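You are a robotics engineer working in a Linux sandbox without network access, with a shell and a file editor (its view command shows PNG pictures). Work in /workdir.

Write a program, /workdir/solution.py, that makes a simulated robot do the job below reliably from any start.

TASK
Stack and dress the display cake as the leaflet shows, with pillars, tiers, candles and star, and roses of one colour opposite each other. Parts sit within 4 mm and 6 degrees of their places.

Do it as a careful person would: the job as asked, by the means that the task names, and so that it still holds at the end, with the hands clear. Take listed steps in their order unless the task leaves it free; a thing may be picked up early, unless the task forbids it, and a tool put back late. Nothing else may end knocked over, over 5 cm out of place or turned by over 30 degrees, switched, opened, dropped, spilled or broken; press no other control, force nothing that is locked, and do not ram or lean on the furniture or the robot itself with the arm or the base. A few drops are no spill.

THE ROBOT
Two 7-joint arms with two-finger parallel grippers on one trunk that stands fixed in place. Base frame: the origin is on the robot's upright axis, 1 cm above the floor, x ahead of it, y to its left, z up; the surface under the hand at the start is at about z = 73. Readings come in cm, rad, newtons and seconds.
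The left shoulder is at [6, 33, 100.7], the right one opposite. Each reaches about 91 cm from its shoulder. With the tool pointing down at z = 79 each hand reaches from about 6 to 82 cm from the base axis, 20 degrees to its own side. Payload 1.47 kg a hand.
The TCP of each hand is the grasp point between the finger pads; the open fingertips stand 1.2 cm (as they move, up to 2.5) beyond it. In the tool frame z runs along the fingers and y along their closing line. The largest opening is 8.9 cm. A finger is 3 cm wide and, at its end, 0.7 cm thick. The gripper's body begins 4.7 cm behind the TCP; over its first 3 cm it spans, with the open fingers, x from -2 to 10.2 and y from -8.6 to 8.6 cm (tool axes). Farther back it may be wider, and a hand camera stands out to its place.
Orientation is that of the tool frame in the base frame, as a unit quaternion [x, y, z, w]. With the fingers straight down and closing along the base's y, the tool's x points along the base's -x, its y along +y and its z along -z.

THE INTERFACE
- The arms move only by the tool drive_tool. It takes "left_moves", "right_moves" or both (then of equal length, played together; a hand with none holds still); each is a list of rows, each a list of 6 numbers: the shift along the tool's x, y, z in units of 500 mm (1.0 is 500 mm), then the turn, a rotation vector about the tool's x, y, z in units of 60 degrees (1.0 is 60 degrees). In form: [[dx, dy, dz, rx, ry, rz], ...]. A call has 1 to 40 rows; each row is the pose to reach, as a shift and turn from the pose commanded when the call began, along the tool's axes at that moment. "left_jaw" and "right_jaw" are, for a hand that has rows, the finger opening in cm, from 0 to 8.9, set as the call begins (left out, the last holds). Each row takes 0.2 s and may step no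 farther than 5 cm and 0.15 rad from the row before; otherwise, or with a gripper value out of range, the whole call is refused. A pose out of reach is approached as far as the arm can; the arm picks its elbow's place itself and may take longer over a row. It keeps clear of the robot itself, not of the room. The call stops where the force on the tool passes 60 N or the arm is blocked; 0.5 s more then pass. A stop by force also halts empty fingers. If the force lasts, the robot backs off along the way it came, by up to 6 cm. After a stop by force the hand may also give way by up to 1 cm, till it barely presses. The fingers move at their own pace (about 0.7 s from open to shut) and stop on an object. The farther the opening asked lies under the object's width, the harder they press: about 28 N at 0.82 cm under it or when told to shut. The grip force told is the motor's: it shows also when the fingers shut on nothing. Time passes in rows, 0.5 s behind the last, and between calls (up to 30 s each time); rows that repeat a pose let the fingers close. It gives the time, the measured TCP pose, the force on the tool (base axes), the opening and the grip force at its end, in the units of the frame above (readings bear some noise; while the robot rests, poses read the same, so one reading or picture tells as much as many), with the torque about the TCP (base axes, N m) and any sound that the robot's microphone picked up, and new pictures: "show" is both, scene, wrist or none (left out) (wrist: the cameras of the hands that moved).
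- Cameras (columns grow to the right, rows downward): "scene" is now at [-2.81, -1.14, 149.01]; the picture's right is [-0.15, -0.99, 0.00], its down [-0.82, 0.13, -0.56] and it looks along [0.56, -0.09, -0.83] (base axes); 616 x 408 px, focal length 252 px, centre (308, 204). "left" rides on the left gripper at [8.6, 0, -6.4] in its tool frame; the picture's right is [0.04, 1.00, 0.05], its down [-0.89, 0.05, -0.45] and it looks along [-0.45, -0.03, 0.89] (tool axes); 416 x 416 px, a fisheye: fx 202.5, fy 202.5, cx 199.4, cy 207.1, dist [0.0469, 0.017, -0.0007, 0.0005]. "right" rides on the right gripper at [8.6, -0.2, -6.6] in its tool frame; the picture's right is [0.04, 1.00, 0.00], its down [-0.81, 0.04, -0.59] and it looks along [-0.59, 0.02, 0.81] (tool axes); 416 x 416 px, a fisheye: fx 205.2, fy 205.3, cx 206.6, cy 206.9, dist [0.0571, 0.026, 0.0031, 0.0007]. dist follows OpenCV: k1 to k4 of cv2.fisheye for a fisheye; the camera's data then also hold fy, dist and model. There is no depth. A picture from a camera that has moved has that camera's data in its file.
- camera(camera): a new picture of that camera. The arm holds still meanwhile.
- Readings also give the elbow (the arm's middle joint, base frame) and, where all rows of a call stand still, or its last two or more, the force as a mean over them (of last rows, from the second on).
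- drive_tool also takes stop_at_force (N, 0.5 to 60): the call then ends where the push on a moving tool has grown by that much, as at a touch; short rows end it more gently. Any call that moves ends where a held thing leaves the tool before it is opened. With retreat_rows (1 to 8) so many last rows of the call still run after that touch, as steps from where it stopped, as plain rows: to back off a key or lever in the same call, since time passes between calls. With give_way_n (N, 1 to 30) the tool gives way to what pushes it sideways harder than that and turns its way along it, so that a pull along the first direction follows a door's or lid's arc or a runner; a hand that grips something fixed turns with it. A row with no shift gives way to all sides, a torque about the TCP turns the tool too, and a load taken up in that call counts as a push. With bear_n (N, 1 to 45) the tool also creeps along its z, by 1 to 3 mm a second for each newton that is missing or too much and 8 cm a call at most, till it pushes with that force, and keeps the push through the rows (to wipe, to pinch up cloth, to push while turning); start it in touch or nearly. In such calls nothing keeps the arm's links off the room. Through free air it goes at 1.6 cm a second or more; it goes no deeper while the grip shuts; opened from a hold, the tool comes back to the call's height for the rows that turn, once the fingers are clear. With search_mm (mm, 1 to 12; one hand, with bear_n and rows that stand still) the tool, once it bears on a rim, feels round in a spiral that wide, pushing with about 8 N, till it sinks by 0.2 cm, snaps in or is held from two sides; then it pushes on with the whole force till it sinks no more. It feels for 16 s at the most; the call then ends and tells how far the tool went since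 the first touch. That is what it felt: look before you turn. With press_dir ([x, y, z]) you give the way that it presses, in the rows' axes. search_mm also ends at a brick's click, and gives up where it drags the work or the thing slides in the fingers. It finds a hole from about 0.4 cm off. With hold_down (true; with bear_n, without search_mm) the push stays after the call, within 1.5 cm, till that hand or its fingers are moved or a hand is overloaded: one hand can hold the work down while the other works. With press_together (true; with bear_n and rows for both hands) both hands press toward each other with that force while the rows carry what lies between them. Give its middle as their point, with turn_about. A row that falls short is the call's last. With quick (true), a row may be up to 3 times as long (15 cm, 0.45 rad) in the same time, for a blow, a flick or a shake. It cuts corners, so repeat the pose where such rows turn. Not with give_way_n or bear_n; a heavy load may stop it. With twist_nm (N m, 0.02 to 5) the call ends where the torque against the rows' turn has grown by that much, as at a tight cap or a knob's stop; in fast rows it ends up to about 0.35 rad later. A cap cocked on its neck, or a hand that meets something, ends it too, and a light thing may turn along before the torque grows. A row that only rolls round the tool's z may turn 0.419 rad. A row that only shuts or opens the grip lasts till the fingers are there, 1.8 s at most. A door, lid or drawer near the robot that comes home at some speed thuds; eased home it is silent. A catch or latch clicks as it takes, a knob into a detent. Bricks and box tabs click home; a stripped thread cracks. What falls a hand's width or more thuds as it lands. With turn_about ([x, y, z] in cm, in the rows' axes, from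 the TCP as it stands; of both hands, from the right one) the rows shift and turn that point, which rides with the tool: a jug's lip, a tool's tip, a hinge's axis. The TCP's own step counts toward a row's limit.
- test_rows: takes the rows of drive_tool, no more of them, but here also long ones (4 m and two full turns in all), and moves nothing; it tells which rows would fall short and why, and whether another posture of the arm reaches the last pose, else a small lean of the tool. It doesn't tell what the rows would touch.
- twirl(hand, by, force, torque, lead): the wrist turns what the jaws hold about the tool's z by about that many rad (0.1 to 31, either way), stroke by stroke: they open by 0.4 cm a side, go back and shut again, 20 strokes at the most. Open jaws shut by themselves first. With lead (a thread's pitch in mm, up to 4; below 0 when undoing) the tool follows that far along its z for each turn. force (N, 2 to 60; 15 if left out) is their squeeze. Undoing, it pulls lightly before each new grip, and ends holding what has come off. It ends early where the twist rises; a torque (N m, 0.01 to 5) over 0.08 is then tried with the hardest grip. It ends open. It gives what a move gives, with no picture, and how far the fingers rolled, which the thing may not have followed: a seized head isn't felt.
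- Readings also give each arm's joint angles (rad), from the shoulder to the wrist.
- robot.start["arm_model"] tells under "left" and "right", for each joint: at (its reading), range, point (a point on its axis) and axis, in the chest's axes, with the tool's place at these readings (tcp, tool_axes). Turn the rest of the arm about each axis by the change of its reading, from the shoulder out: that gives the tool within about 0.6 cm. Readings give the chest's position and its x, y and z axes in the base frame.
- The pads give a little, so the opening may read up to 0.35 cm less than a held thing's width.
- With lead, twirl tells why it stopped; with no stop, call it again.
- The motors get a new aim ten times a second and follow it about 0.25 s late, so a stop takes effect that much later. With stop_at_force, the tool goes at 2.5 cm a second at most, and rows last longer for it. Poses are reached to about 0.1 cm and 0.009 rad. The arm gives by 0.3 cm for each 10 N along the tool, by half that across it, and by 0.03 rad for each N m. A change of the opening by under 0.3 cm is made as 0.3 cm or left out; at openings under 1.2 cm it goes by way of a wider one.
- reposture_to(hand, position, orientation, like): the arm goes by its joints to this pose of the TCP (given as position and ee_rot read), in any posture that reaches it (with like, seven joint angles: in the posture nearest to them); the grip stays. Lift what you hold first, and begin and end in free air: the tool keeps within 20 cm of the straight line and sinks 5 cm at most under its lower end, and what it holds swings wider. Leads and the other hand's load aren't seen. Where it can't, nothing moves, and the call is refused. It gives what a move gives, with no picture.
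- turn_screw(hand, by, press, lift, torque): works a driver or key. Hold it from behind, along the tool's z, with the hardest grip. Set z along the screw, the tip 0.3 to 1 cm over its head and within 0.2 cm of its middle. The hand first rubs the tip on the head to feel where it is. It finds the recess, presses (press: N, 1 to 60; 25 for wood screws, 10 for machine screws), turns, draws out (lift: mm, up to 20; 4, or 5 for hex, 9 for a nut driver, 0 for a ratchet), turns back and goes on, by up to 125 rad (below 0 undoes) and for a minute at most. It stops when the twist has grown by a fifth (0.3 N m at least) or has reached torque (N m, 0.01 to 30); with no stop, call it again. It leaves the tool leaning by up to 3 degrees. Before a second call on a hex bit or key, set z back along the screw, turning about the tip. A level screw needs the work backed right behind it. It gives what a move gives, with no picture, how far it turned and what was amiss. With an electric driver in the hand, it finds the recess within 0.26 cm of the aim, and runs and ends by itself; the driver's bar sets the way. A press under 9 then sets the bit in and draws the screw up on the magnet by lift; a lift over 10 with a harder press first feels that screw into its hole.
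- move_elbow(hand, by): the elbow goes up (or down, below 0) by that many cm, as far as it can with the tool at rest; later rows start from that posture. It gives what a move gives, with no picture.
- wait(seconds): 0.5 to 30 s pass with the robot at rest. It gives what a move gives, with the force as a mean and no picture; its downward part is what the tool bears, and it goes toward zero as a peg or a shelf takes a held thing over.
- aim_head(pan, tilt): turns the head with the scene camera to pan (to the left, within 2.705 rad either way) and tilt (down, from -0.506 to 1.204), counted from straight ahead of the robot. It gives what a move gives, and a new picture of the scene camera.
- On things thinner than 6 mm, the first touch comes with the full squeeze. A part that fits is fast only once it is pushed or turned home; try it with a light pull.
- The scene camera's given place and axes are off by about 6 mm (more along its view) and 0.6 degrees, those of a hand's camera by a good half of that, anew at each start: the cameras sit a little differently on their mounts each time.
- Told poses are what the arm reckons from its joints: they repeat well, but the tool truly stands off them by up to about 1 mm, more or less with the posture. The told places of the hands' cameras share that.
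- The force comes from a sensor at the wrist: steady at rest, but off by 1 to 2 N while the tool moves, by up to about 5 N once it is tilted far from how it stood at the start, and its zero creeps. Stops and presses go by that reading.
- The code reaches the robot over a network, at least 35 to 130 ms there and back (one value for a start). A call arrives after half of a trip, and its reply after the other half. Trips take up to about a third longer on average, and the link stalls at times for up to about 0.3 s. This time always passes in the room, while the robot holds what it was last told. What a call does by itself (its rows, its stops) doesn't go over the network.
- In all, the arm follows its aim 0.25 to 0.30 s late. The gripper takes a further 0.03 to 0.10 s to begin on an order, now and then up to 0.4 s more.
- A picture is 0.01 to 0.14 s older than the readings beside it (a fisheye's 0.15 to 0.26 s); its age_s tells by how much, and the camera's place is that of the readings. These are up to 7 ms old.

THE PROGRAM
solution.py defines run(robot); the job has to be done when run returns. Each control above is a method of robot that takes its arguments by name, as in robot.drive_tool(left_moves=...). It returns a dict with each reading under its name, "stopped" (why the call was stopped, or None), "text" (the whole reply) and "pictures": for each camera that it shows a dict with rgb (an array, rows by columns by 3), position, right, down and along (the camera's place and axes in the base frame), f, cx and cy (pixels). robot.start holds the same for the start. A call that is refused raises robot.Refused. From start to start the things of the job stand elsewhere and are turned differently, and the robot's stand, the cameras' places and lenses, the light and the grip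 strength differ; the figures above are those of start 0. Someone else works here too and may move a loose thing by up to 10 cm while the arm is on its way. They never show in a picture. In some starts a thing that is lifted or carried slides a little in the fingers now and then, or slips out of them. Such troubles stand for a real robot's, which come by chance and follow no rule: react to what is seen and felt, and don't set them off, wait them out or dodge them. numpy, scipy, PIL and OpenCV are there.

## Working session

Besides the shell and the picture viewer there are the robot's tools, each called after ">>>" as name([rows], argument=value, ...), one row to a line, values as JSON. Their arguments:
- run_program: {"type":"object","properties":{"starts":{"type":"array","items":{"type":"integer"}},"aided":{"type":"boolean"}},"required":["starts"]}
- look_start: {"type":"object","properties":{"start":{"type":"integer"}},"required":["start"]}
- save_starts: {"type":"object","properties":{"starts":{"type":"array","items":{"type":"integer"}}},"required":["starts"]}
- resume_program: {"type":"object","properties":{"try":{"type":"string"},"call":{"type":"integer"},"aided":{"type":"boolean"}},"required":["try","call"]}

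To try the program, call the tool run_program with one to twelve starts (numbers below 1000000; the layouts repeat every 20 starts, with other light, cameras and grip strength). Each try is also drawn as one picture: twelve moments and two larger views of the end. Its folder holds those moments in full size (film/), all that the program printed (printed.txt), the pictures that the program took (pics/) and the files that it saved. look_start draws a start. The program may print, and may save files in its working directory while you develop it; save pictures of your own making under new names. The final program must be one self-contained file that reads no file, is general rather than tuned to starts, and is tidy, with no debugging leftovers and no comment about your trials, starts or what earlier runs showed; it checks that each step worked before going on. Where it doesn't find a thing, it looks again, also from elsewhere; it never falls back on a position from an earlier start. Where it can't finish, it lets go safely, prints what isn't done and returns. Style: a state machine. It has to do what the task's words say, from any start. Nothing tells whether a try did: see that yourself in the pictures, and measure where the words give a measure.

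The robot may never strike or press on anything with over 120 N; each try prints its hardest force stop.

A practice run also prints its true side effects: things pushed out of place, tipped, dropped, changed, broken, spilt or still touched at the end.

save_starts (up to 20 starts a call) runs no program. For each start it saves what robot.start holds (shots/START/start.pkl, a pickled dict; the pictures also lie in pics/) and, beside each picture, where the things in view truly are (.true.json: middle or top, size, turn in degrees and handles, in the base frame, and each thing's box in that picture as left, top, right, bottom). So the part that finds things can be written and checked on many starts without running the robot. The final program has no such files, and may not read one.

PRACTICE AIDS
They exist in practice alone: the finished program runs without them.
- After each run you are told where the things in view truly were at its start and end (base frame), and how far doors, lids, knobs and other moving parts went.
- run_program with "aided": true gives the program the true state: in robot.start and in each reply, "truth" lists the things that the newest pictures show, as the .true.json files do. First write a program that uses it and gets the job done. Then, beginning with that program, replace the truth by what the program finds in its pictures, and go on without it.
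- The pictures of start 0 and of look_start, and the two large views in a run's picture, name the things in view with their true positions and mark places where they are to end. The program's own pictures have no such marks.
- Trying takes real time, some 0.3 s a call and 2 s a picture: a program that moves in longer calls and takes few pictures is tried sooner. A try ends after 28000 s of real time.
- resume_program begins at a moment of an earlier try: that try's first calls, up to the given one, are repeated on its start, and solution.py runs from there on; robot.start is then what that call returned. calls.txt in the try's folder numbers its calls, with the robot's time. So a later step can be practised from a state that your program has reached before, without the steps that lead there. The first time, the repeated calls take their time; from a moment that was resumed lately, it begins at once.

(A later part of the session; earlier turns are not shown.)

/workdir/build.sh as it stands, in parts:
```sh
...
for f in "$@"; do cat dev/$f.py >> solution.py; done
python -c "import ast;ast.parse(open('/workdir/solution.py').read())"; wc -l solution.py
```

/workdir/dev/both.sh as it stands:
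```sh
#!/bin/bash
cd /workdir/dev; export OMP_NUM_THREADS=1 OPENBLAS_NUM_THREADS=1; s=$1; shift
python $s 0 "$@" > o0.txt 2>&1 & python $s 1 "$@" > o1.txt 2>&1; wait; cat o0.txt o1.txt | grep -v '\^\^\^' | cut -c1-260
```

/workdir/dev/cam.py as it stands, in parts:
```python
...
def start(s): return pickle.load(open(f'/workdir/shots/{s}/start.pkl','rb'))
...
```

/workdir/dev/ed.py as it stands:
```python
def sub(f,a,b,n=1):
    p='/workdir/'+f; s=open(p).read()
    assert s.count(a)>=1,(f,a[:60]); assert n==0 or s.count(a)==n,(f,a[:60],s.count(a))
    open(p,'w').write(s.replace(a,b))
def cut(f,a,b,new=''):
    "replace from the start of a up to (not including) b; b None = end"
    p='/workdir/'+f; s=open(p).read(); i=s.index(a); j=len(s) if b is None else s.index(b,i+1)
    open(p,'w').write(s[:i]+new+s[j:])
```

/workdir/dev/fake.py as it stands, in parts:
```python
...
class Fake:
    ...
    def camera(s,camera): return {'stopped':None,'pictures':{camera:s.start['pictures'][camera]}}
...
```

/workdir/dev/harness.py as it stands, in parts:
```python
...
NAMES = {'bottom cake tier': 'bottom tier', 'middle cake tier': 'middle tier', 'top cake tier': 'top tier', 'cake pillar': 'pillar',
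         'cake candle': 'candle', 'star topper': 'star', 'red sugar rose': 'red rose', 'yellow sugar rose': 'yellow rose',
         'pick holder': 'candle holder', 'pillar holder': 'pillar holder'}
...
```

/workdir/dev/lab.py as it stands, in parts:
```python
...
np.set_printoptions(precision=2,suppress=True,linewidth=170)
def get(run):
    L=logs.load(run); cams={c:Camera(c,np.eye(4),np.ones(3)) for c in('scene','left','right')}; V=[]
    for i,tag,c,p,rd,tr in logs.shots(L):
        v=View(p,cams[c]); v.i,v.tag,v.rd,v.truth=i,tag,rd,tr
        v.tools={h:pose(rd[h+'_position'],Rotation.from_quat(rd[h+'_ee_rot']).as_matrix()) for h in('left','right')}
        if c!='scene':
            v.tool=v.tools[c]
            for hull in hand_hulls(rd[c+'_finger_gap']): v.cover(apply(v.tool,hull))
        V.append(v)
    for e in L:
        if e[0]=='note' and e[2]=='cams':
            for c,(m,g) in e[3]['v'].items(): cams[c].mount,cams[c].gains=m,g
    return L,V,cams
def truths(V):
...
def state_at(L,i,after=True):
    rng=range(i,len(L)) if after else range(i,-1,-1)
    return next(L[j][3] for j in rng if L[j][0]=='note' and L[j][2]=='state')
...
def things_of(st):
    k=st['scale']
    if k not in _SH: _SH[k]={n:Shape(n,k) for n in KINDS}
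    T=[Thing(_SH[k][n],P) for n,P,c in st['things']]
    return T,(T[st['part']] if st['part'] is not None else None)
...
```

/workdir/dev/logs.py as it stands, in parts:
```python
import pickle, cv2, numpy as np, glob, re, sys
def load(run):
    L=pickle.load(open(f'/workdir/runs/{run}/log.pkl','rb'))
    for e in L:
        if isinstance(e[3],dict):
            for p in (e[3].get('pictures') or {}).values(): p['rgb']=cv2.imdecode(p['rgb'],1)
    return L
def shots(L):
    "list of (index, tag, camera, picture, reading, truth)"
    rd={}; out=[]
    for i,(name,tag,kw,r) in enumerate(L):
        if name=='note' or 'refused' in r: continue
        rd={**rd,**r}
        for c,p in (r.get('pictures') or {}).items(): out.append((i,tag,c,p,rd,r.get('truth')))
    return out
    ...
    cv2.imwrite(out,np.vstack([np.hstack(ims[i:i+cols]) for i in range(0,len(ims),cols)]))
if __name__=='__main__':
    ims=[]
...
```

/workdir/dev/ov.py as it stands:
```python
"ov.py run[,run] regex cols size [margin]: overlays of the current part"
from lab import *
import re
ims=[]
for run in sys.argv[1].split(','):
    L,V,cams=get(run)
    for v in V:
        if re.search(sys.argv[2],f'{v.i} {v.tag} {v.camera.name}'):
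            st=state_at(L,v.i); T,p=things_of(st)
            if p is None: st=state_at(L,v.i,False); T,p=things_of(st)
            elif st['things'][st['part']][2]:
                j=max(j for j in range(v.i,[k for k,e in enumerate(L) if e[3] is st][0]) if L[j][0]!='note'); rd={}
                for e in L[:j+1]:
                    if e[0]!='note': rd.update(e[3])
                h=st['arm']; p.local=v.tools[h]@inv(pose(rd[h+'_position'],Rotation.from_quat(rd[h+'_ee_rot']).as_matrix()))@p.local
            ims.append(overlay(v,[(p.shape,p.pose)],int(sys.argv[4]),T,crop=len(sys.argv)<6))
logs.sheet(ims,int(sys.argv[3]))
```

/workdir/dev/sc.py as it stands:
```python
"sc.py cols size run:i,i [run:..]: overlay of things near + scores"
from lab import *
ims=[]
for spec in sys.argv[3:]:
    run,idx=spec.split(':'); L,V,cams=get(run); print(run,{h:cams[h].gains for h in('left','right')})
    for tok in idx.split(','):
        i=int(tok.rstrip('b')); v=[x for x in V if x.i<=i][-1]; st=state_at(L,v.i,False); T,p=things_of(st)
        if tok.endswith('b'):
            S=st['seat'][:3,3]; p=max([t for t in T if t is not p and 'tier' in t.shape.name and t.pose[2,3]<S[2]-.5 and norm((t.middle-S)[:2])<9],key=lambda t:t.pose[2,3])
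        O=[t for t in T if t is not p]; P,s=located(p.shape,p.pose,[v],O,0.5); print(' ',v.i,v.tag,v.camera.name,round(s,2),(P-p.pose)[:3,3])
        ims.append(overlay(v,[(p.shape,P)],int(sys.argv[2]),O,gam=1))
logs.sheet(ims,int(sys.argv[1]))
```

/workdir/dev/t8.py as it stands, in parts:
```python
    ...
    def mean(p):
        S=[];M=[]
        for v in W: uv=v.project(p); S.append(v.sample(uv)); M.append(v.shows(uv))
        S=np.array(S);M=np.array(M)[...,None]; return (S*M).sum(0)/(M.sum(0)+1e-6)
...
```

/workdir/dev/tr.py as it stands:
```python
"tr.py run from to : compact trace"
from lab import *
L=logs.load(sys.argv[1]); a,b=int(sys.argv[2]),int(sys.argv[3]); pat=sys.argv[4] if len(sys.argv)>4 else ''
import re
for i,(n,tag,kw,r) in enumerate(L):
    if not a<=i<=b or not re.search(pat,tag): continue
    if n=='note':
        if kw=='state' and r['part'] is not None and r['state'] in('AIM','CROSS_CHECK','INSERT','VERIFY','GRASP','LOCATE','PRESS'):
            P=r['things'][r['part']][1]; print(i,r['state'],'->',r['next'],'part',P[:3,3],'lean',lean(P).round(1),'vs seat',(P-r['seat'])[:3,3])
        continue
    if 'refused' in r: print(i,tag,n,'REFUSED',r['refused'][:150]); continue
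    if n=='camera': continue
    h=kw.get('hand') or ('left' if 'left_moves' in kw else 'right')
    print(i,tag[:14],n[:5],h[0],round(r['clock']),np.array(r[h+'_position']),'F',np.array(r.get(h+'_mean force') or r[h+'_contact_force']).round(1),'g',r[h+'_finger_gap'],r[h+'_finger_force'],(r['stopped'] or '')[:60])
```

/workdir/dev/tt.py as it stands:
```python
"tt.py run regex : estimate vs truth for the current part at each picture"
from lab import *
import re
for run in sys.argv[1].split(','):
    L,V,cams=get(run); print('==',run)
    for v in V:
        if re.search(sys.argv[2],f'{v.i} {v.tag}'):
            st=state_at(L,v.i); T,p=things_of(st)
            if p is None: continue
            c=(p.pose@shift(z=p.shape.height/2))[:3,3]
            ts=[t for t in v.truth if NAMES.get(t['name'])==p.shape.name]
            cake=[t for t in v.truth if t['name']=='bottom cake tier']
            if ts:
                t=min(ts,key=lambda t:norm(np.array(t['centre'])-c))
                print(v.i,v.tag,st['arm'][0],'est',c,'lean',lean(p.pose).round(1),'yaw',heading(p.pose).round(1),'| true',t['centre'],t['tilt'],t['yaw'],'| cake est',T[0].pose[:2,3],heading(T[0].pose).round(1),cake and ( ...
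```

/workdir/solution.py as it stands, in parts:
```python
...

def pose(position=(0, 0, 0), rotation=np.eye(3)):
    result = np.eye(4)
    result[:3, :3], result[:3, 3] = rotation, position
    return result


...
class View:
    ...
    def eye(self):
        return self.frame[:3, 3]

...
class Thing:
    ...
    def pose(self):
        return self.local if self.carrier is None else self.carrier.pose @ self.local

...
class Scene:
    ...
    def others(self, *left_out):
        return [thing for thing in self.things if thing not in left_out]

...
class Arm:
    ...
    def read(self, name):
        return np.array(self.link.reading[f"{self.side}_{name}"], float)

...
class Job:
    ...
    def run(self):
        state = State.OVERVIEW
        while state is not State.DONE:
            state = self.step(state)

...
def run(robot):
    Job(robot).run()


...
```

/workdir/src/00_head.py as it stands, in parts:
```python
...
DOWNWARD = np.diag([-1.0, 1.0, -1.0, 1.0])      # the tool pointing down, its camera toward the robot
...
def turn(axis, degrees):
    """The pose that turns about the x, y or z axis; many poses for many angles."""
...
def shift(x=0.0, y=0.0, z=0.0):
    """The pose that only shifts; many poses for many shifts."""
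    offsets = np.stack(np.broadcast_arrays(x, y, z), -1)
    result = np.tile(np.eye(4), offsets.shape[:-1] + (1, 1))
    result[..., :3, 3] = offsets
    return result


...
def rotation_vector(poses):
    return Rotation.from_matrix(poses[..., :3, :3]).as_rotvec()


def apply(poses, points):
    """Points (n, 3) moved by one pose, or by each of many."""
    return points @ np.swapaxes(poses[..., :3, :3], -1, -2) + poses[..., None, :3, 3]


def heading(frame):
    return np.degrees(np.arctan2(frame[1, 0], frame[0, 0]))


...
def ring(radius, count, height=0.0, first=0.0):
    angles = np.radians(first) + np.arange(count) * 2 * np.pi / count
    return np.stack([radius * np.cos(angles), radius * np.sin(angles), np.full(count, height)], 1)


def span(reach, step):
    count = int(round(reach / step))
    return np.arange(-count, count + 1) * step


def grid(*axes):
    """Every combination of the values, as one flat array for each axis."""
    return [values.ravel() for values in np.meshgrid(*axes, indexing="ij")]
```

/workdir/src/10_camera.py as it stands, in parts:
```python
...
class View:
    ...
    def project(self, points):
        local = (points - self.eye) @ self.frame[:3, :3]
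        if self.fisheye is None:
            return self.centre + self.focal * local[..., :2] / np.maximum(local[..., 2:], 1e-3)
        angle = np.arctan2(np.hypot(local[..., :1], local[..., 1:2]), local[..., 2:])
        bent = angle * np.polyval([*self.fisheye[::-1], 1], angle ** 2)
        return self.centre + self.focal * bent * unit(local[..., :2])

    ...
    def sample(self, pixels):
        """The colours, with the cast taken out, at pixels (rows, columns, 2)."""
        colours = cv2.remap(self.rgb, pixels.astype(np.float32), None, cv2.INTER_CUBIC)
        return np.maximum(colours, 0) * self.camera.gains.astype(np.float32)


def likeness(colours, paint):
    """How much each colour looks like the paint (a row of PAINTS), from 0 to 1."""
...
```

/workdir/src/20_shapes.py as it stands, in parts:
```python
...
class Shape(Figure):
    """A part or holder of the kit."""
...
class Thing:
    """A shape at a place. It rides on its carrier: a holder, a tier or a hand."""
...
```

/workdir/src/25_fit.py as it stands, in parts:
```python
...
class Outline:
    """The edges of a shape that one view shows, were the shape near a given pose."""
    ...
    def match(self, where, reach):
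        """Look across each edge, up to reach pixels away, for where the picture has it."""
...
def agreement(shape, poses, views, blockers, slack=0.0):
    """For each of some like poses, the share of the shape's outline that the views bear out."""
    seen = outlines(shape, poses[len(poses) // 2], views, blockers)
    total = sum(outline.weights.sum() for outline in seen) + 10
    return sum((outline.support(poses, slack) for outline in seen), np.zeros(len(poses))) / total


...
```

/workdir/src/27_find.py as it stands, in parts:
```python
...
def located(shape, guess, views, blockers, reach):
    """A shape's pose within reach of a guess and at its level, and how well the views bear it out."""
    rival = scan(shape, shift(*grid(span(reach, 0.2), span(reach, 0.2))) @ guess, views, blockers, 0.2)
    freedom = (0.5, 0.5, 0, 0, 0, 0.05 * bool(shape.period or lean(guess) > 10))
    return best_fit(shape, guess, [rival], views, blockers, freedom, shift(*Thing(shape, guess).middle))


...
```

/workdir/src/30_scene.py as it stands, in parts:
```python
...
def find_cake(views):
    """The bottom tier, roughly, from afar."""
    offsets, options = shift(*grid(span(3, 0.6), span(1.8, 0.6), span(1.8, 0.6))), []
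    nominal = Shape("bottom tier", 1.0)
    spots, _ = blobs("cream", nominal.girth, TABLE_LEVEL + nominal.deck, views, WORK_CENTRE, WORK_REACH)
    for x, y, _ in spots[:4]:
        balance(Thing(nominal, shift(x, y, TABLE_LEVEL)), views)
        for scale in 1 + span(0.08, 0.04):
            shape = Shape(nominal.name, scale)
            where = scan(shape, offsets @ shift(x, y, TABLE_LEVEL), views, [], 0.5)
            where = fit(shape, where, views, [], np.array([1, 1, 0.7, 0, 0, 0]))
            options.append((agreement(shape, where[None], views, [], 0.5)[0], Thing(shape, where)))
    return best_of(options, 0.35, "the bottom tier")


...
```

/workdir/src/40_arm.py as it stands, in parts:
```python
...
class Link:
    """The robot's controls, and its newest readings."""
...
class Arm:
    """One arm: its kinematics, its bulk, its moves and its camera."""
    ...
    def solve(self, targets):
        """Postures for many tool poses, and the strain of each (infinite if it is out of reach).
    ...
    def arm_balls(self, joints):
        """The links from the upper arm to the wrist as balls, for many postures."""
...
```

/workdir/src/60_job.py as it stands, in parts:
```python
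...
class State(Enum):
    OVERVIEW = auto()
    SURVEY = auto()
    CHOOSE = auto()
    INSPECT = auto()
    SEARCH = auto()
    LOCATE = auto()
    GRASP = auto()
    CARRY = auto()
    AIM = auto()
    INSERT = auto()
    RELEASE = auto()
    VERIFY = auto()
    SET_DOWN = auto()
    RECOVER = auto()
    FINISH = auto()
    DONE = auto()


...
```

View /workdir/pics/m.png

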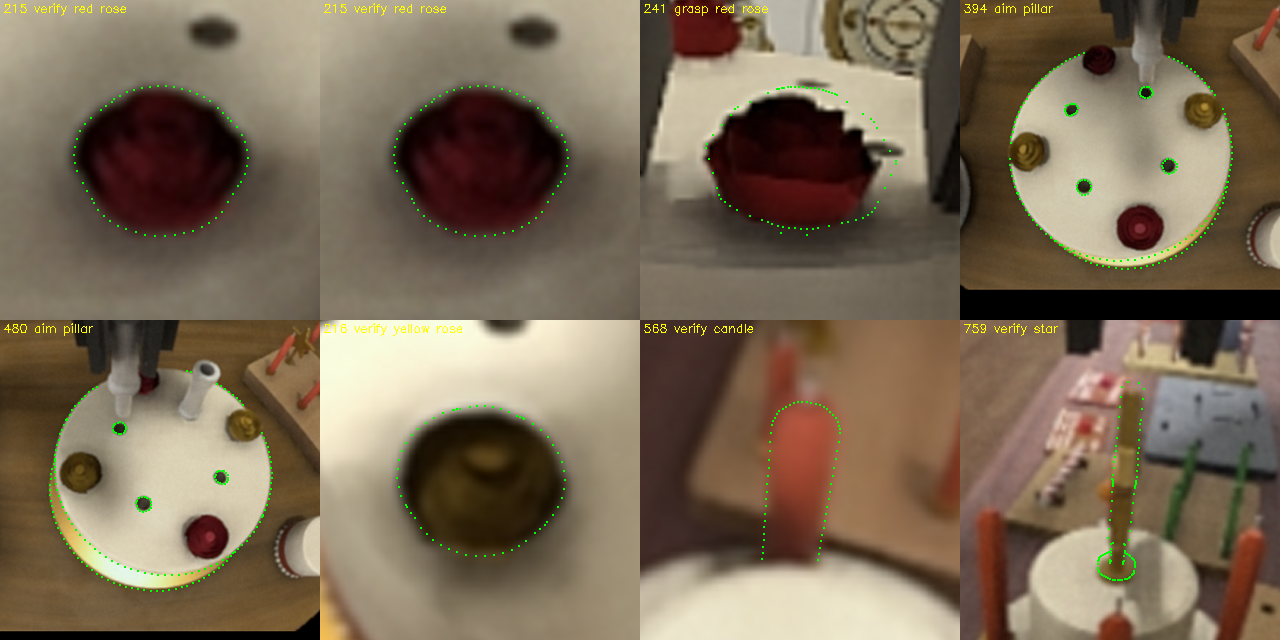

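```bash
cd /workdir/dev && python - <<'E'
from ed import *
sub('dev/lab.py','''    for e in L:
        if e[0]=='note' and e[2]=='cams':
            for c,(m,g) in e[3]['v'].items(): cams[c].mount,cams[c].gains=m,g
''','')
sub('dev/lab.py',"    for i,tag,c,p,rd,tr in logs.shots(L):",'''    for e in L:
        if e[0]=='note' and e[2]=='cams':
            for c,(m,g) in e[3]['v'].items(): cams[c].mount,cams[c].gains=m,g
    for i,tag,c,p,rd,tr in logs.shots(L):''')
E
python sc.py 4 320 015_start29:394b,480b,637b,659b,416b; python tr.py 015_start29 383 428 'grasp|carry|aim|insert' | cut -c1-140; cat ../runs/015_start29/printed.txt | head -5 | cut -c1-250
```

```text
015_start29 {'left': array([0.9 , 1.01, 1.09]), 'right': array([1.02, 1.  , 0.98])}
  394 aim pillar left 0.78 [-0.13 -0.11  0.  ]
  480 aim pillar left 0.73 [-0.11 -0.02  0.  ]
  637 aim pillar right 0.84 [-0.23  0.07  0.  ]
  659 aim pillar right 0.86 [-0.18  0.08  0.  ]
  416 aim pillar left 0.83 [-0.1  -0.21  0.  ]
383 grasp pillar drive l 641 [56.66 25.07 83.77] F [-0.1  0.9  1.3] g 3.29 0.0 
384 grasp pillar drive l 643 [56.66 25.06 83.77] F [-0.2  0.7  1.3] g 1.6 18.9 
385 grasp pillar drive l 644 [56.66 25.06 83.77] F [-0.1  0.6  1.3] g 1.6 19.1 
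387 grasp pillar drive l 647 [56.64 25.1  88.68] F [0.  0.7 0.7] g 1.6 18.4 
388 GRASP -> CARRY part [56.63 25.16 80.04] lean 0.1 vs seat [ 0.12 29.98  1.99]
389 carry pillar repos l 648 [56.64 25.09 96.71] F [-0.2  1.1  1.1] g 1.6 18.6 
390 carry pillar repos l 654 [56.61 -4.8  96.68] F [-0.1  0.6  0.9] g 1.6 19.4 
391 carry pillar repos l 655 [56.61 -4.85 91.76] F [0.1 1.  1.1] g 1.6 18.7 
393 aim pillar drive l 656 [56.59 -4.84 91.73] F [-0.1  0.8  0.8] g 1.6 19.3 
395 AIM -> RECOVER part [56.55 -4.84 83.09] lean 0.1 vs seat [ 0.04 -0.03  5.04]
411 carry pillar repos l 675 [39.47  3.33 95.75] F [0.2 1.1 1.1] g 1.6 19.0 
412 carry pillar repos l 679 [56.64 -4.71 95.69] F [0.2 1.  0.5] g 1.6 18.8 
413 carry pillar repos l 680 [56.66 -4.71 91.74] F [0.3 0.9 1.5] g 1.6 19.0 
415 aim pillar drive l 681 [56.65 -4.68 91.73] F [0.3 0.7 1. ] g 1.6 19.3 
417 AIM -> INSERT part [56.6  -4.71 83.09] lean 0.3 vs seat [0.13 0.14 5.04]
418 insert pillar drive l 682 [56.52 -4.8  91.7 ] F [0.6 0.7 0.8] g 1.6 18.8 
419 insert pillar drive l 684 [56.52 -4.78 90.44] F [0.5 0.7 0.9] g 1.6 18.9 
420 insert pillar drive l 688 [56.46 -4.82 89.78] F [0.7 0.5 1.2] g 1.6 18.4 stopped in row 16 (left hand): the force on the tool changed
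421 insert pillar drive l 689 [56.55 -4.77 91.73] F [0.4 0.9 0.9] g 1.6 18.6 
422 INSERT -> AIM part [56.5  -4.8  83.09] lean 0.3 vs seat [0.03 0.05 5.04]
423 aim pillar drive l 690 [56.55 -4.77 91.71] F [0.5 0.9 0.8] g 1.6 18.5 
425 AIM -> CARRY part [56.82 -4.32 83.23] lean 4.3 vs seat [0.37 0.51 5.18]
426 carry pillar repos l 692 [56.5  -4.7  91.58] F [0.6 0.7 0.7] g 1.6 19.2 
428 aim pillar drive l 693 [56.51 -4.73 91.58] F [0.4 0.6 1. ] g 1.6 18.8 
settle 230 red rose False; verify: the red rose has not gone home
  @ 214 230; grasp: the red rose is no longer where it was
  @ 238 242; settle 304 red rose True; settle 317 yellow rose True; settle 330 red rose True; settle 342 yellow rose True; aim: the bottom tier is no longer where it was
  @ 393 395; miss 423 pil; slid 426 pil [-0.55  0.16 -0.16]; aim: the bottom tier is no longer where it was
  @ 479 481; settle 525 pillar False; verify: the pillar has not gone home
```

```bash
cd /workdir/dev && cat > replay.py <<'E'
"replay(run, stop, source) -> job, module globals; raises out at log index stop"
import logs, numpy as np, sys
class Stop(BaseException): pass
class Bot:
    class Refused(Exception): pass
    def __init__(s,L,stop): s.L,s.i,s.stop,s.start=L,0,stop,L[0][3]
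    def __getattr__(s,name):
        def call(**kw):
            s.i+=1
            while s.L[s.i][0]=='note': s.i+=1
            if s.i>=s.stop: raise Stop
            n,tag,k,r=s.L[s.i]
            if n!=name or 'position' in k and np.abs(np.subtract(k['position'],kw['position'])).max()>0.05: print('DIVERGED',s.i,tag,n,name,k.get('position'),kw.get('position')); raise Stop
            if 'refused' in r: raise s.Refused(r['refused'])
            return r
        return call
def replay(run,stop,hook=None):
    G={'__name__':'__main__'}; import glob,os
    f=f'/workdir/runs/{run}/solution.py'
    exec(open(f if os.path.exists(f) else '/workdir/solution.py').read(),G)
    if hook: hook(G)
    job=G['Job'](Bot(logs.load(run),stop))
    try: job.run()
    except Stop: pass
    return job,G
E
ls ../runs/015_start29; cat > t33.py <<'E'
from replay import *
import time
def hook(G):
    old=G['Scene'].track
    def track(self,thing,views):
        if thing is self.cake: print('cake',len(views),G['located'](thing.shape,thing.pose,views,self.others(thing),0.5)[1],np.abs(thing.pose[:3,:3]@thing.pose[:3,:3].T-np.eye(3)).max())
        return old(self,thing,views)
    G['Scene'].track=track
t=time.time(); job,G=replay('015_start29',397,hook); print(time.time()-t)
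E
OMP_NUM_THREADS=1 python t33.py; python -V
```

```text
calls.txt
film
film.png
log.pkl
pics
printed.txt
solution.py
cake 1 0.9922405054137141 2.220446049250313e-16
cake 1 0.822189478148325 2.220446049250313e-16
cake 1 0.8470698572854212 2.220446049250313e-16
cake 1 0.787123816071189 2.220446049250313e-16
verify: the red rose has not gone home
grasp: the red rose is no longer where it was
cake 14 0.6844348208098948 4.440892098500626e-16
cake 4 0.5533391354169757 2.220446049250313e-16
cake 1 0.35625876797021416 4.440892098500626e-16
aim: the bottom tier is no longer where it was
118.20501708984375
Python 3.13.15
```

```bash
cd /workdir/dev && cat > t33.py <<'E'
from replay import *
import lab
def hook(G):
    old=G['Scene'].track
    def track(self,thing,views):
        G['last']=(thing.pose.copy(),views,self.others(thing))
        return old(self,thing,views)
    G['Scene'].track=track
job,G=replay('015_start29',397,hook)
P,views,O=G['last']; sh=job.scene.cake.shape
L,V,cams=lab.get('015_start29'); v=[x for x in V if x.i==394][0]; T,p=lab.things_of(lab.state_at(L,394,False))
print(np.abs(P-T[0].pose).max(),(v.usable!=views[0].usable).sum(),np.abs(v.rgb-views[0].rgb).max(),np.abs(v.frame-views[0].frame).max(),views[0].camera.gains)
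print(G['located'](sh,P,views,O,.5),G['agreement'](sh,P[None],views,O),lab.agreement(sh,P[None],[v],T[1:]))
import pickle; pickle.dump((views[0].rgb,views[0].usable),open('/tmp/v.pkl','wb'))
E
OMP_NUM_THREADS=1 python t33.py
```

```text
verify: the red rose has not gone home
grasp: the red rose is no longer where it was
aim: the bottom tier is no longer where it was
22.542904418745614 0 0.0 0.0 [0.9  1.01 1.09]
(array([[ 0.96, -0.26,  0.  , 52.46],
       [ 0.26,  0.96,  0.  , -3.02],
       [ 0.  ,  0.  ,  1.  , 74.25],
       [ 0.  ,  0.  ,  0.  ,  1.  ]]), np.float64(0.35625876797021416)) [0.] [0.]
```

```bash
cd /workdir/dev && python tt.py 015_start32 '(grasp|aim) star|7[56]. .*verify star' | cut -c1-170; python tr.py 015_start32 745 758 'insert|release' | cut -c1-140;  python sc.py 4 320 015_start32:764,767,770,773
```

```text
== 015_start32
735 grasp star r est [ 70.76 -21.34  83.39] lean 0.0 yaw -91.7 | true [70.7, -21.3, 80.3] 0 -91.0 | cake est [59.02  7.31] 6.9 ([59.0, 7.3], -83.0)
739 grasp star r est [ 70.76 -21.34  83.39] lean 0.0 yaw -91.7 | true [70.7, -21.3, 80.3] 0 -92.0 | cake est [59.02  7.31] 6.9 ([59.0, 7.3], -83.0)
747 aim star r est [ 58.86   7.25 104.68] lean 0.1 yaw 97.2 | true [58.9, 7.2, 104.7] 0 97.0 | cake est [59.02  7.31] 6.9 ([59.0, 7.3], -83.0)
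749 insert star drive r 1080 [ 59.01   6.33 107.99] F [-0.1 -0.7 -0.9] g 0.65 28.4 
750 insert star drive r 1082 [ 59.     6.34 106.72] F [-0.2 -0.6 -0.8] g 0.65 27.6 
751 insert star drive r 1086 [ 59.02   6.35 105.91] F [ 0.1 -0.9 -0.9] g 0.65 27.6 
752 insert star drive r 1088 [ 58.96   6.36 105.03] F [-0.3 -0.8 -0.9] g 0.65 28.0 
753 insert star drive r 1090 [ 58.97   6.35 104.82] F [-0.1 -0.7 -0.7] g 0.65 27.3 
754 INSERT -> RELEASE part [58.83  7.15 97.23] lean 0.1 vs seat [-0.02 -0.03  0.03]
755 release star drive r 1091 [ 58.97   6.35 104.83] F [-0.1 -0.7 -0.6] g 1.59 0.1 
756 release star drive r 1095 [ 59.45   2.83 110.86] F [-0.1 -0.7 -0.7] g 1.59 0.0 
015_start32 {'left': array([0.97, 1.  , 1.03]), 'right': array([1.  , 1.03, 0.97])}
  763 close verify star left 0.29 [-0.11 -0.02  0.  ]
  766 close verify star left 0.36 [-0.05 -0.21  0.  ]
  769 close verify star left 0.18 [-0.02 -0.06  0.  ]
  773 close verify star left 0.17 [-0.09 -0.03  0.  ]
```

View /workdir/pics/m.png

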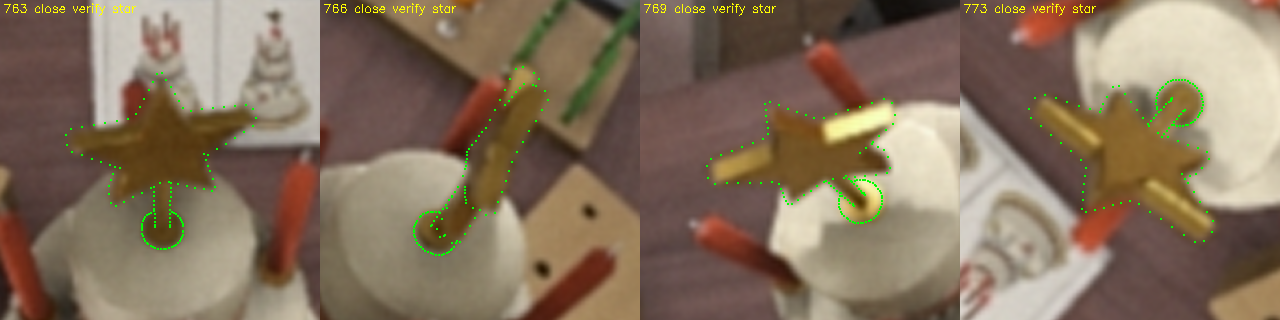

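```bash
cd /workdir/dev && python - <<'E'
from lab import *
import pickle
L=pickle.load(open('/workdir/runs/015_start32/log.pkl','rb')); last=None
for i,e in enumerate(L):
    if i>740 and e[0]=='camera':
        t=[(t['centre'],t['yaw'],t['tilt']) for t in e[3]['truth'] if t['name']=='star topper']
        if t and t!=last: print(i,round(e[3]['clock']),t,end='; '); last=t
E
cat > mk.py <<'E'
"dataset of sightings: (run, i, tag, name, scale, pose, view, blockers)"
from lab import *
import pickle,re
out=[]
runs=[r[14:] for r in sorted(glob.glob('/workdir/runs/01[2-9]_*')) if glob.glob(r+'/log.pkl')]
for run in runs[int(sys.argv[1])::2]:
    L,V,cams=get(run); seen={}
    for v in V:
        if v.i>800 or not re.match('locate|grasp|verify|close verify',v.tag) or v.rd[v.camera.name+'_finger_force']>1.2: continue
        st=state_at(L,v.i,False); T,p=things_of(st)
        if p is None: continue
        seen[v.tag]=seen.get(v.tag,0)+1
        if seen[v.tag]>2: continue
        c=(p.pose@shift(z=p.shape.height/2))[:3,3]
        if not [t for t in v.truth if NAMES.get(t['name'])==p.shape.name and norm(t['centre']-c)<0.7 and t['tilt']<4]: continue
        O=[t for t in T if t is not p]; P,s=located(p.shape,p.pose,[v],O,0.2)
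        v.rgb=(v.rgb*255).round().astype(np.uint8); v.rd=v.truth=None
        out.append((run,v.i,v.tag,p.shape.name,st['scale'],P,v,[(t.shape.name,t.pose) for t in O]))
pickle.dump(out,open(f'sight{sys.argv[1]}.pkl','wb')); print(len(out))
E
time ./both.sh mk.py
```

```text
312Traceback (most recent call last):
  File "<stdin>", line 7, in <module>
KeyError: 'clock'
./both.sh: line 4:  5699 Killed                     python $s 0 "$@" > o0.txt 2>&1

real	0m51.431s
user	0m50.589s
sys	0m13.677s
```

```bash
cd /workdir/dev && free -g | head -2; df -h /workdir | tail -1; python - <<'E'
from ed import *
sub('dev/logs.py',"def load(run):\n    L=pickle.load(open(f'/workdir/runs/{run}/log.pkl','rb'))","def load(run,upto=None):\n    L=pickle.load(open(f'/workdir/runs/{run}/log.pkl','rb'))[:upto]")
sub('dev/lab.py',"def get(run):\n    L=logs.load(run);","def get(run,upto=1000):\n    L=logs.load(run,upto);")
from lab import *
import pickle
L=pickle.load(open('/workdir/runs/015_start32/log.pkl','rb')); last=None
for i,e in enumerate(L):
    if i>740 and e[0]=='camera':
        t=[(t['centre'],t['yaw'],t['tilt']) for t in e[3]['truth'] if t['name']=='star topper']
        if t and t!=last: print(i,t,end='; '); last=t
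E
OMP_NUM_THREADS=1 python mk.py 0
```

```text
               total        used        free      shared  buff/cache   available
Mem:               3           0           3           0           0           3
/dev/vda        252G  4.6G   77G   6% /
747 [([58.9, 7.2, 104.7], 97.0, 0)]; 759 [([58.8, 7.1, 101.4], 97.0, 0)]; 1629 [([58.8, 7.1, 101.3], 97.0, 0)]; 2060 [([58.9, 7.2, 101.0], 97.0, 3)]; 2065 [([58.9, 7.1, 101.3], 97.0, 0)]; 2071 [([58.9, 7.2, 101.4], 89.0, 0)]; 2222 [([59.0, 7.1, 101.3], 88.0, 0)]; 277
```

```bash
cd /workdir/dev && cat > t34.py <<'E'
"scores of true and false sightings"
import lab,pickle,collections
from lab import *
D=pickle.load(open('sight0.pkl','rb'))+pickle.load(open('sight1.pkl','rb'))
if len(sys.argv)>2: exec(open(sys.argv[2+int(sys.argv[1])]).read(),vars(lab))
SH={}; R=collections.defaultdict(list); N=collections.defaultdict(list); rng=np.random.default_rng(0)
def sh(n,k):
    if (n,k) not in SH: SH[n,k]=lab.Shape(n,k)
    return SH[n,k]
for run,i,tag,name,k,P,v,O in D:
    raw=v.rgb; v.rgb=raw.astype(np.float32)/255; O=[Thing(sh(n,k),Q) for n,Q in O]
    R[name].append((lab.agreement(sh(name,k),P[None],[v],O)[0],run[1:4]+run[9:],i,tag[:1]))
    Q=shift(*ring(1.5+2*sh(name,k).girth,7)[rng.integers(7)])@P
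    N[name].append(lab.agreement(sh(name,k),shift(*grid(span(.4,.2),span(.4,.2)))@Q,[v],O).max()); v.rgb=raw
for n in sorted(R):
    r=sorted(R[n]); print(f'{n:12}',len(r),np.percentile([x[0] for x in r],[0,3,10,50]),'neg',np.percentile(N[n],[50,90,97,100]),*[f'{x[1]}:{x[2]}{x[3]}' for x in r[:3]])
E
echo > v0.py; cat > v1.py <<'E'
def support(self, poses, slack=0.0):
    step = self.outward * np.maximum(slack, 1.5 * self.pixel)[:, None]
    deep, inner, outer = (self.view.sample(self.view.project(apply(poses, self.points + side * step))) for side in (-2.3, -1, 1))
    change = np.log((outer + 0.04) / (inner + 0.04))
    contrast = np.where(self.polarity, (self.polarity * change.mean(2)).clip(0) / 0.3, norm(change, axis=2) / 0.25)
    return (np.maximum(likeness(inner, self.paints),likeness(deep, self.paints)) * (1 - np.exp(-contrast ** 2))) @ self.weights
Outline.support=support
E
time ./both.sh t34.py v0.py v1.py
```

```text
candle       100 [0.46 0.54 0.67 0.78] neg [0.04 0.27 0.42 0.57] 15_20:572c 15_20:533v 12_2:615v
middle tier  54 [0.69 0.71 0.72 0.9 ] neg [0.17 0.23 0.29 0.34] 13_7:422v 12_6:423v 15_25:434v
pillar       107 [0.66 0.73 0.8  0.88] neg [0.14 0.29 0.39 0.5 ] 12_6:298v 13_6:298v 15_20:315v
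red rose     124 [0.29 0.41 0.64 0.8 ] neg [0.01 0.1  0.14 0.38] 12_5:149v 15_29:215v 13_16:224c
star         37 [0.29 0.36 0.49 0.8 ] neg [0.02 0.4  0.47 0.58] 15_32:763c 15_32:759v 15_32:766c
top tier     50 [0.68 0.69 0.75 0.89] neg [0.18 0.36 0.39 0.48] 15_20:484v 13_7:488v 15_25:484v
yellow rose  117 [0.39 0.54 0.61 0.79] neg [0.02 0.13 0.18 0.28] 15_20:216v 15_29:145v 15_20:223c
candle       100 [0.61 0.69 0.74 0.84] neg [0.05 0.31 0.45 0.64] 15_20:572c 15_20:575c 15_20:539l
middle tier  54 [0.69 0.71 0.72 0.9 ] neg [0.17 0.24 0.29 0.37] 13_7:422v 12_6:423v 15_25:434v
pillar       107 [0.66 0.73 0.8  0.89] neg [0.15 0.3  0.4  0.5 ] 12_6:298v 13_6:298v 15_20:315v
red rose     124 [0.72 0.76 0.81 0.89] neg [0.01 0.1  0.15 0.41] 13_3:144v 15_35:89g 13_6:153g
star         37 [0.61 0.64 0.68 0.88] neg [0.02 0.45 0.5  0.59] 15_32:759v 15_32:730l 15_32:766c
top tier     50 [0.69 0.7  0.75 0.89] neg [0.18 0.37 0.4  0.5 ] 15_20:484v 13_7:488v 15_25:484v
yellow rose  117 [0.65 0.69 0.74 0.87] neg [0.03 0.17 0.23 0.3 ] 15_20:223c 15_29:157g 15_29:116l
real	0m8.653s
user	0m16.089s
sys	0m0.792s
```

```bash
cd /workdir/dev && cat > t35.py <<'E'
from lab import *
import pickle
class R: pass
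for run in sorted(glob.glob('/workdir/runs/0*_*/log.pkl')):
    if run[14:17] not in('007','008','009','015'): continue
    L=pickle.load(open(run,'rb')); r=R(); r.start=L[0][3]; lk=Link(r); a=Arm(lk,'right')
    k=int(run.split('start')[1].split('/')[0])
    if run[14:17]=='015' and k!=30: continue
    j=a.read('joint angles'); c,_=a.arm_balls(j[None]); 
    from lab import _surveyed
    S={**pickle.load(open('scenes0.pkl','rb')),**pickle.load(open('scenes1.pkl','rb'))}; sc=[s for n,(s,_) in S.items() if n.endswith(f'start{k%20}')][0]
    print(k,a.pose[:3,3].round(),j.round(1),a.read('elbow').round(),'wall gap',(apply(inv(sc.wall),c[0])[:,1].min()-5.3).round(1),'wall',sc.wall[1,3].round(),heading(sc.wall).round())
    if k==30:
        for e in L[1:12]:
            if e[0]=='reposture_to': print('  ',e[2]['hand'],np.array(e[2]['position']),np.array(e[2]['like']),'->',e[3]['right_position'],e[3]['right_joint angles'],e[3]['right_elbow'])
        e=L[2]; path=np.linspace(j,e[2]['like'],8); c,_=a.arm_balls(path); print((apply(inv(sc.wall),c)[...,1]-5.3).min(1), (apply(inv(sc.wall),c)[...,1]).argmin(1)); print(e[3]['text'][:400])
E
python t35.py
```

```text
0 [ 47. -25. 102.] [ 1.1 -0.3 -0.8  2.1 -0.2  1.3 -2.8] [  7. -39. 130.] wall gap 2.1 wall -48.0 4.0
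18 [ 44. -31. 102.] [-0.9 -0.5  0.8  2.2  0.4  1.3  2.8] [  2. -22. 128.] wall gap 15.1 wall -56.0 -8.0
1 [ 43. -17. 106.] [ 1.1 -0.3 -0.6  2.  -0.2  1.4 -2.6] [  6. -39. 130.] wall gap 1.0 wall -49.0 2.0
10 [ 36. -16. 111.] [ 0.6 -0.4 -0.1  2.  -0.   1.5 -2.6] [ -0. -38. 129.] wall gap -2.2 wall -46.0 -1.0
11 [ 42. -19. 106.] [ 0.8 -0.3 -0.3  2.1 -0.1  1.4 -2.7] [  4. -38. 130.] wall gap 1.0 wall -48.0 1.0
12 [ 40. -24. 110.] [ 0.3 -0.4 -0.   2.1 -0.   1.5 -2.9] [ -1. -35. 130.] wall gap -0.3 wall -46.0 -1.0
2 [ 42. -20. 109.] [ 0.6 -0.3 -0.2  2.  -0.1  1.5 -2.7] [  2. -36. 130.] wall gap -0.2 wall -48.0 -2.0
3 [ 32. -22. 102.] [ 0.2 -0.7  0.1  2.5  0.1  1.3 -2.8] [ -9. -36. 127.] wall gap 2.3 wall -50.0 -1.0
4 [ 41. -21. 104.] [ 0.7 -0.4 -0.3  2.2 -0.1  1.3 -2.7] [  2. -38. 130.] wall gap -0.3 wall -48.0 0.0
5 [ 42. -19. 102.] [ 1.1 -0.4 -0.6  2.2 -0.2  1.3 -2.6] [  5. -41. 129.] wall gap 0.4 wall -49.0 3.0
6 [ 37. -14. 109.] [ 1.  -0.4 -0.4  2.1 -0.1  1.5 -2.4] [  4. -41. 129.] wall gap 2.6 wall -56.0 -4.0
7 [ 33. -21. 102.] [ 0.5 -0.6 -0.   2.4 -0.   1.3 -2.7] [ -6. -39. 127.] wall gap -2.2 wall -50.0 -3.0
8 [ 41. -21. 108.] [ 0.7 -0.4 -0.3  2.1 -0.1  1.4 -2.7] [  2. -38. 130.] wall gap 1.3 wall -51.0 -2.0
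9 [ 41. -22. 103.] [ 0.3 -0.4  0.   2.2  0.   1.3 -2.8] [  0. -35. 130.] wall gap 2.5 wall -46.0 2.0
13 [ 41. -21. 103.] [ 0.6 -0.4 -0.2  2.2 -0.1  1.3 -2.7] [  2. -37. 130.] wall gap -0.5 wall -48.0 -2.0
14 [ 44. -13. 104.] [ 1.  -0.2 -0.4  2.  -0.1  1.3 -2.6] [  8. -35. 130.] wall gap 6.3 wall -48.0 4.0
15 [ 45. -39. 110.] [-1.1 -0.4  0.7  2.   0.3  1.5  2.7] [  5. -23. 129.] wall gap 9.9 wall -54.0 1.0
16 [ 42. -21. 107.] [ 0.7 -0.4 -0.3  2.1 -0.1  1.4 -2.7] [  2. -38. 130.] wall gap -1.0 wall -48.0 -1.0
17 [ 45. -39. 106.] [-1.  -0.4  0.7  2.1  0.3  1.4  2.7] [  5. -24. 129.] wall gap 7.3 wall -56.0 -10.0
19 [ 40. -24. 110.] [ 0.7 -0.5 -0.3  2.1 -0.2  1.5 -2.7] [  0. -40. 129.] wall gap 2.9 wall -55.0 -2.0
30 [ 37. -12. 108.] [ 0.9 -0.4 -0.3  2.  -0.1  1.4 -2.5] [  4. -38. 130.] wall gap -2.2 wall -46.0 -1.0
   left [ 29.97  36.   107.7 ] [-0.12 -0.81 -0.    2.38 -0.    1.57  2.49] -> [37.34, -11.77, 108.2] [0.93, -0.353, -0.274, 2.051, -0.094, 1.433, -2.456] [3.93, -38.2, 129.9]
   right [ 29.95 -30.   107.7 ] [-0.25 -0.84  0.22  2.38  0.17  1.59  2.52] -> [36.7, -16.28, 108.78] [0.607, -0.438, -0.103, 2.115, -0.009, 1.459, -1.546] [-0.0, -37.81, 129.48]
   right [ 29.95 -30.   107.7 ] [-0.25 -0.84  0.22  2.38  0.17  1.59  2.52] -> [29.95, -30.03, 107.74] [-0.278, -0.85, 0.237, 2.379, 0.18, 1.597, 2.501] [-11.58, -26.69, 123.89]
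[-2.19 -3.21 -3.48 -2.92 -1.52  0.69  3.65  7.24] [2 2 2 2 2 2 2 2]
clock: 4.7
left_position: [29.95, 35.99, 107.69]
left_ee_rot: [0.257, 0.966, 0.0, 0.002]
left_contact_force: [0.1, 0.0, -0.1]
left_moment: [0.0, 0.02, 0.0]
left_finger_gap: 8.89
left_finger_force: 0.0
left_joint angles: [-0.131, -0.817, 0.003, 2.388, 0.005, 1.567, 2.492]
left_elbow: [-11.59, 30.61, 124.59]
right_position: [36.7, -16.28, 108.78]
right_ee_rot: [0.514, 0.858, 0.01, -0.014]
right_cont
```

```bash
cd /workdir/runs/015_start30 && ls film | head -3; ls pics | head -8; python - <<'E'
import cv2,glob,numpy as np
f=sorted(glob.glob('film/*'))[0]; a=cv2.imread(f); print(a.shape); b=cv2.imread(sorted(glob.glob('pics/*scene*.png'))[0])
a=cv2.resize(a,None,fx=408/a.shape[0],fy=408/a.shape[0]); cv2.imwrite('/workdir/pics/m.png',np.hstack([a,b]))
E
```

```text
00_0s.png
01_13s.png
02_45s.png
000_left.json
000_left.png
000_right.json
000_right.png
000_scene.json
000_scene.png
005_scene.json
005_scene.png
(400, 640, 3)
```

View /workdir/pics/m.png

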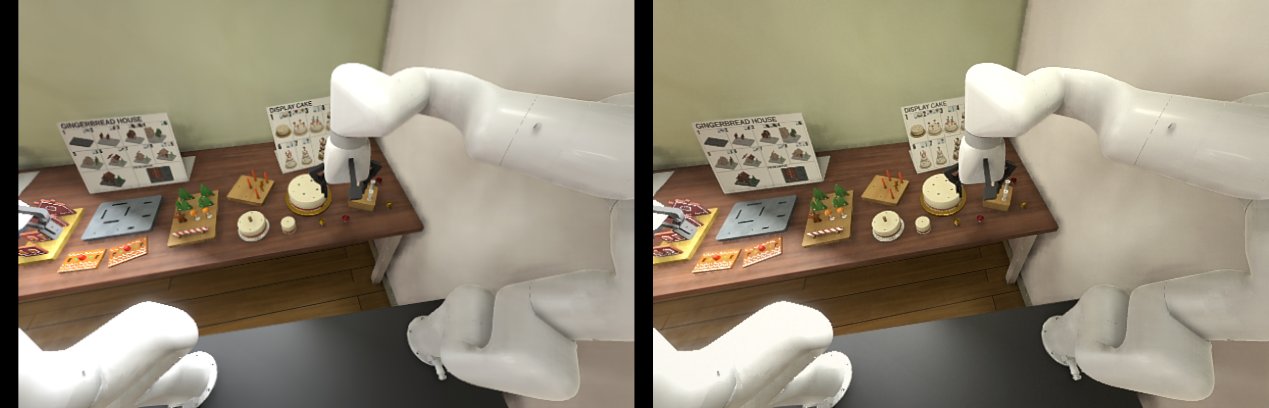

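```bash
cd /workdir/dev && cat > t35.py <<'E'
from lab import *
import pickle
class R: pass
o=[]
for f in sorted(glob.glob('/workdir/shots/*/start.pkl')):
    r=R(); r.start=pickle.load(open(f,'rb')); lk=Link(r); a=Arm(lk,'right'); j=a.read('joint angles')
    x,y,z=a.pivots[0]; goal=shift(x+24,y+3,z+7)@turn('z',30)@DOWNWARD
    (m,g),s=a.solve(np.array([pose(a.pose[:3,3],goal[:3,:3]),goal]))
    gap=lambda p:(lambda c:c[...,1].min()-c[0,:,1].min())(a.arm_balls(p)[0])
    o.append((gap(np.linspace(j,g,20)),gap(np.vstack([np.linspace(j,m,20),np.linspace(m,g,20)])),s[0]))
print(np.array(o).T)
E
python t35.py
```

```text
[[-1.7  -1.63 -0.06 -0.73  0.   -0.17 -3.2   0.   -0.29  0.   -0.29  0.   -0.25  0.   -0.26 -0.87 -0.68  0.   -0.29  0.  ]
 [ 0.    0.    0.    0.    0.    0.    0.   -1.77  0.   -1.61 -2.86  0.    0.    0.    0.    0.    0.    0.    0.    0.  ]
 [ 0.69  1.59  1.49  1.28  0.34  0.89   inf  0.    0.96  0.    0.    0.35  1.02  0.    0.91  1.19  1.8   0.21  0.96  0.67]]
```

```bash
cd /workdir/dev && cat > mv.py <<'E'
"when things move by others: mv.py glob"
from lab import *
import pickle
for f in sorted(glob.glob('/workdir/runs/'+sys.argv[1]+'/log.pkl')):
    L=pickle.load(open(f,'rb')); last=None
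    for i,e in enumerate(L[:900]):
        if e[0]=='camera':
            t=[t['centre'] for t in e[3].get('truth',[]) if t['name']=='bottom cake tier']
            if t and (last is None or norm(np.subtract(t,last))>1): print(f[14:25],i,e[1],t); last=t
        if e[0]=='note' and e[2]=='state' and e[3]['state'] in('SURVEY','OVERVIEW'): print('  ',i,e[3]['state'],e[3]['things'][0][1][:3,3],round(e[3]['scale'],3),len(e[3]['things']))
        if e[0]=='note' and e[2]=='cams': print('  ',[(m[:3,3],np.degrees(rotation_vector(m)),g) for m,g in e[3]['v'].values()])
E
python mv.py '015_start3[12]' | cut -c1-250
```

```text
015_start31 5 overview  [[49.8, -4.0, 77.6]]
   9 OVERVIEW [49.36 -3.98 73.89] 1.08 1
015_start31 30 survey  [[40.8, -3.6, 77.6]]
   71 SURVEY [49.81 -3.91 73.75] 1.079 12
   [(array([-0.14,  0.1 ,  0.13]), array([ 0.13,  0.15, -0.25]), array([0.97, 0.98, 1.05])), (array([ 0.5 , -0.05,  0.3 ]), array([-0.76, -0.67,  0.8 ]), array([0.76, 0.9 , 1.34]))]
015_start32 5 overview  [[64.2, 1.7, 78.8]]
   9 OVERVIEW [64.25  1.66 74.85] 1.08 1
015_start32 12 survey  [[59.0, 7.2, 78.8]]
   75 SURVEY [64.25  1.66 74.85] 1.08 1
   [(array([-0.42, -0.62, -0.05]), array([-0.89,  1.58, -2.2 ]), array([0.86, 1.08, 1.05])), (array([ 0.62, -1.22,  0.15]), array([-1.72, -0.07, -2.68]), array([0.97, 1.03, 1.01]))]
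   86 OVERVIEW [61.27  7.09 73.68] 1.08 1
   150 SURVEY [59.    7.28 74.77] 1.083 18
   [(array([ 0.25, -0.18, -0.76]), array([ 0.11, -0.05,  0.4 ]), array([0.97, 1.  , 1.03])), (array([-0.01, -0.28, -0.34]), array([-0.14, -0.43,  0.35]), array([1.  , 1.03, 0.97]))]
```

```bash
cd /workdir/dev && python tt.py 015_start35 '(2[3-9].|3[0-6].|4[3-9].|59.) (locate|grasp|aim|close search) yellow' | cut -d'|' -f1,2 | awk 'NR%2==0' | cut -c1-140;  python tr.py 015_start35 246 258 'set_down' | cut -c1-140; python tr.py 015_start35 432 440 'set_down' | cut -c1-140; python ov.py 015_start35 '(2[34].|35.) grasp|36. aim' 5 260
```

```text
234 locate yellow rose r est [ 44.95 -18.9   83.71] lean 179.4 yaw -120.7 | true [45.0, -18.9, 83.7] 180 -128.0 
243 grasp yellow rose r est [ 44.91 -18.91  86.9 ] lean 179.3 yaw -120.5 | true [45.0, -19.0, 83.7] 180 -128.0 
350 grasp yellow rose r est [21.82 -0.5  79.08] lean 83.1 yaw 170.6 | true [21.8, -0.6, 75.9] 80 84.0 
361 aim yellow rose r est [ 42.11 -18.04  85.34] lean 0.5 yaw -28.1 | true [42.3, -17.9, 85.4] 8 -103.0 
246 set_down yello repos r 404 [ 44.1  -18.02  96.94] F [-0.5 -0.1 -0.5] g 2.64 21.2 
247 set_down yellow rose reposture_to REFUSED it found no way there; nothing moved
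248 set_down yellow rose reposture_to REFUSED it found no way there; nothing moved
249 set_down yello repos r 406 [ 37.56 -12.63  89.57] F [-0.1 -0.6 -0.1] g 2.64 21.2 
250 set_down yellow rose reposture_to REFUSED it found no way there; nothing moved
251 set_down yello repos r 407 [ 33.79 -10.    87.65] F [-0.1 -0.7 -0.6] g 2.64 21.2 
252 set_down yello repos r 408 [30.11 -7.27 87.39] F [-0.3 -0.7 -0.5] g 2.64 21.3 
253 set_down yello repos r 411 [20.28 -0.12 96.95] F [ 0.2 -0.8 -1. ] g 2.68 21.7 
254 set_down yello repos r 413 [20.27 -0.13 80.97] F [ 0.4 -0.9 -0.7] g 2.68 21.1 
255 set_down yello drive r 417 [20.25 -0.17 77.72] F [ 0.2 -1.2 -0.2] g 2.68 17.4 
256 set_down yello drive r 419 [20.25 -0.17 77.72] F [ 0.2 -1.1 -0.2] g 3.64 0.1 
257 set_down yello drive r 422 [15.72 -0.16 83.1 ] F [ 0.4 -0.7 -0.7] g 3.64 0.0 
432 set_down yello repos r 674 [ 41.53 -19.03  89.58] F [ 0.4 -0.8 -0.7] g 2.56 17.7 
433 set_down yellow rose reposture_to REFUSED it found no way there; nothing moved
434 set_down yello repos r 678 [33.05 -5.56 90.08] F [ 1.2 -0.4  0.3] g 2.56 17.4 
435 set_down yello repos r 680 [21.98 -0.   89.59] F [0.1 0.5 0.1] g 2.56 17.4 
436 set_down yello repos r 682 [21.98  0.05 81.6 ] F [0.7 0.4 0.5] g 2.56 17.2 
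437 set_down yello drive r 686 [21.94  0.01 78.33] F [0.3 0.6 0.6] g 2.56 17.0 
438 set_down yello drive r 687 [21.93 -0.   78.33] F [0.3 0.6 0.6] g 3.64 0.0 
439 set_down yello drive r 691 [23.71 -0.01 85.11] F [0.5 0.4 0.2] g 3.64 0.1 
```

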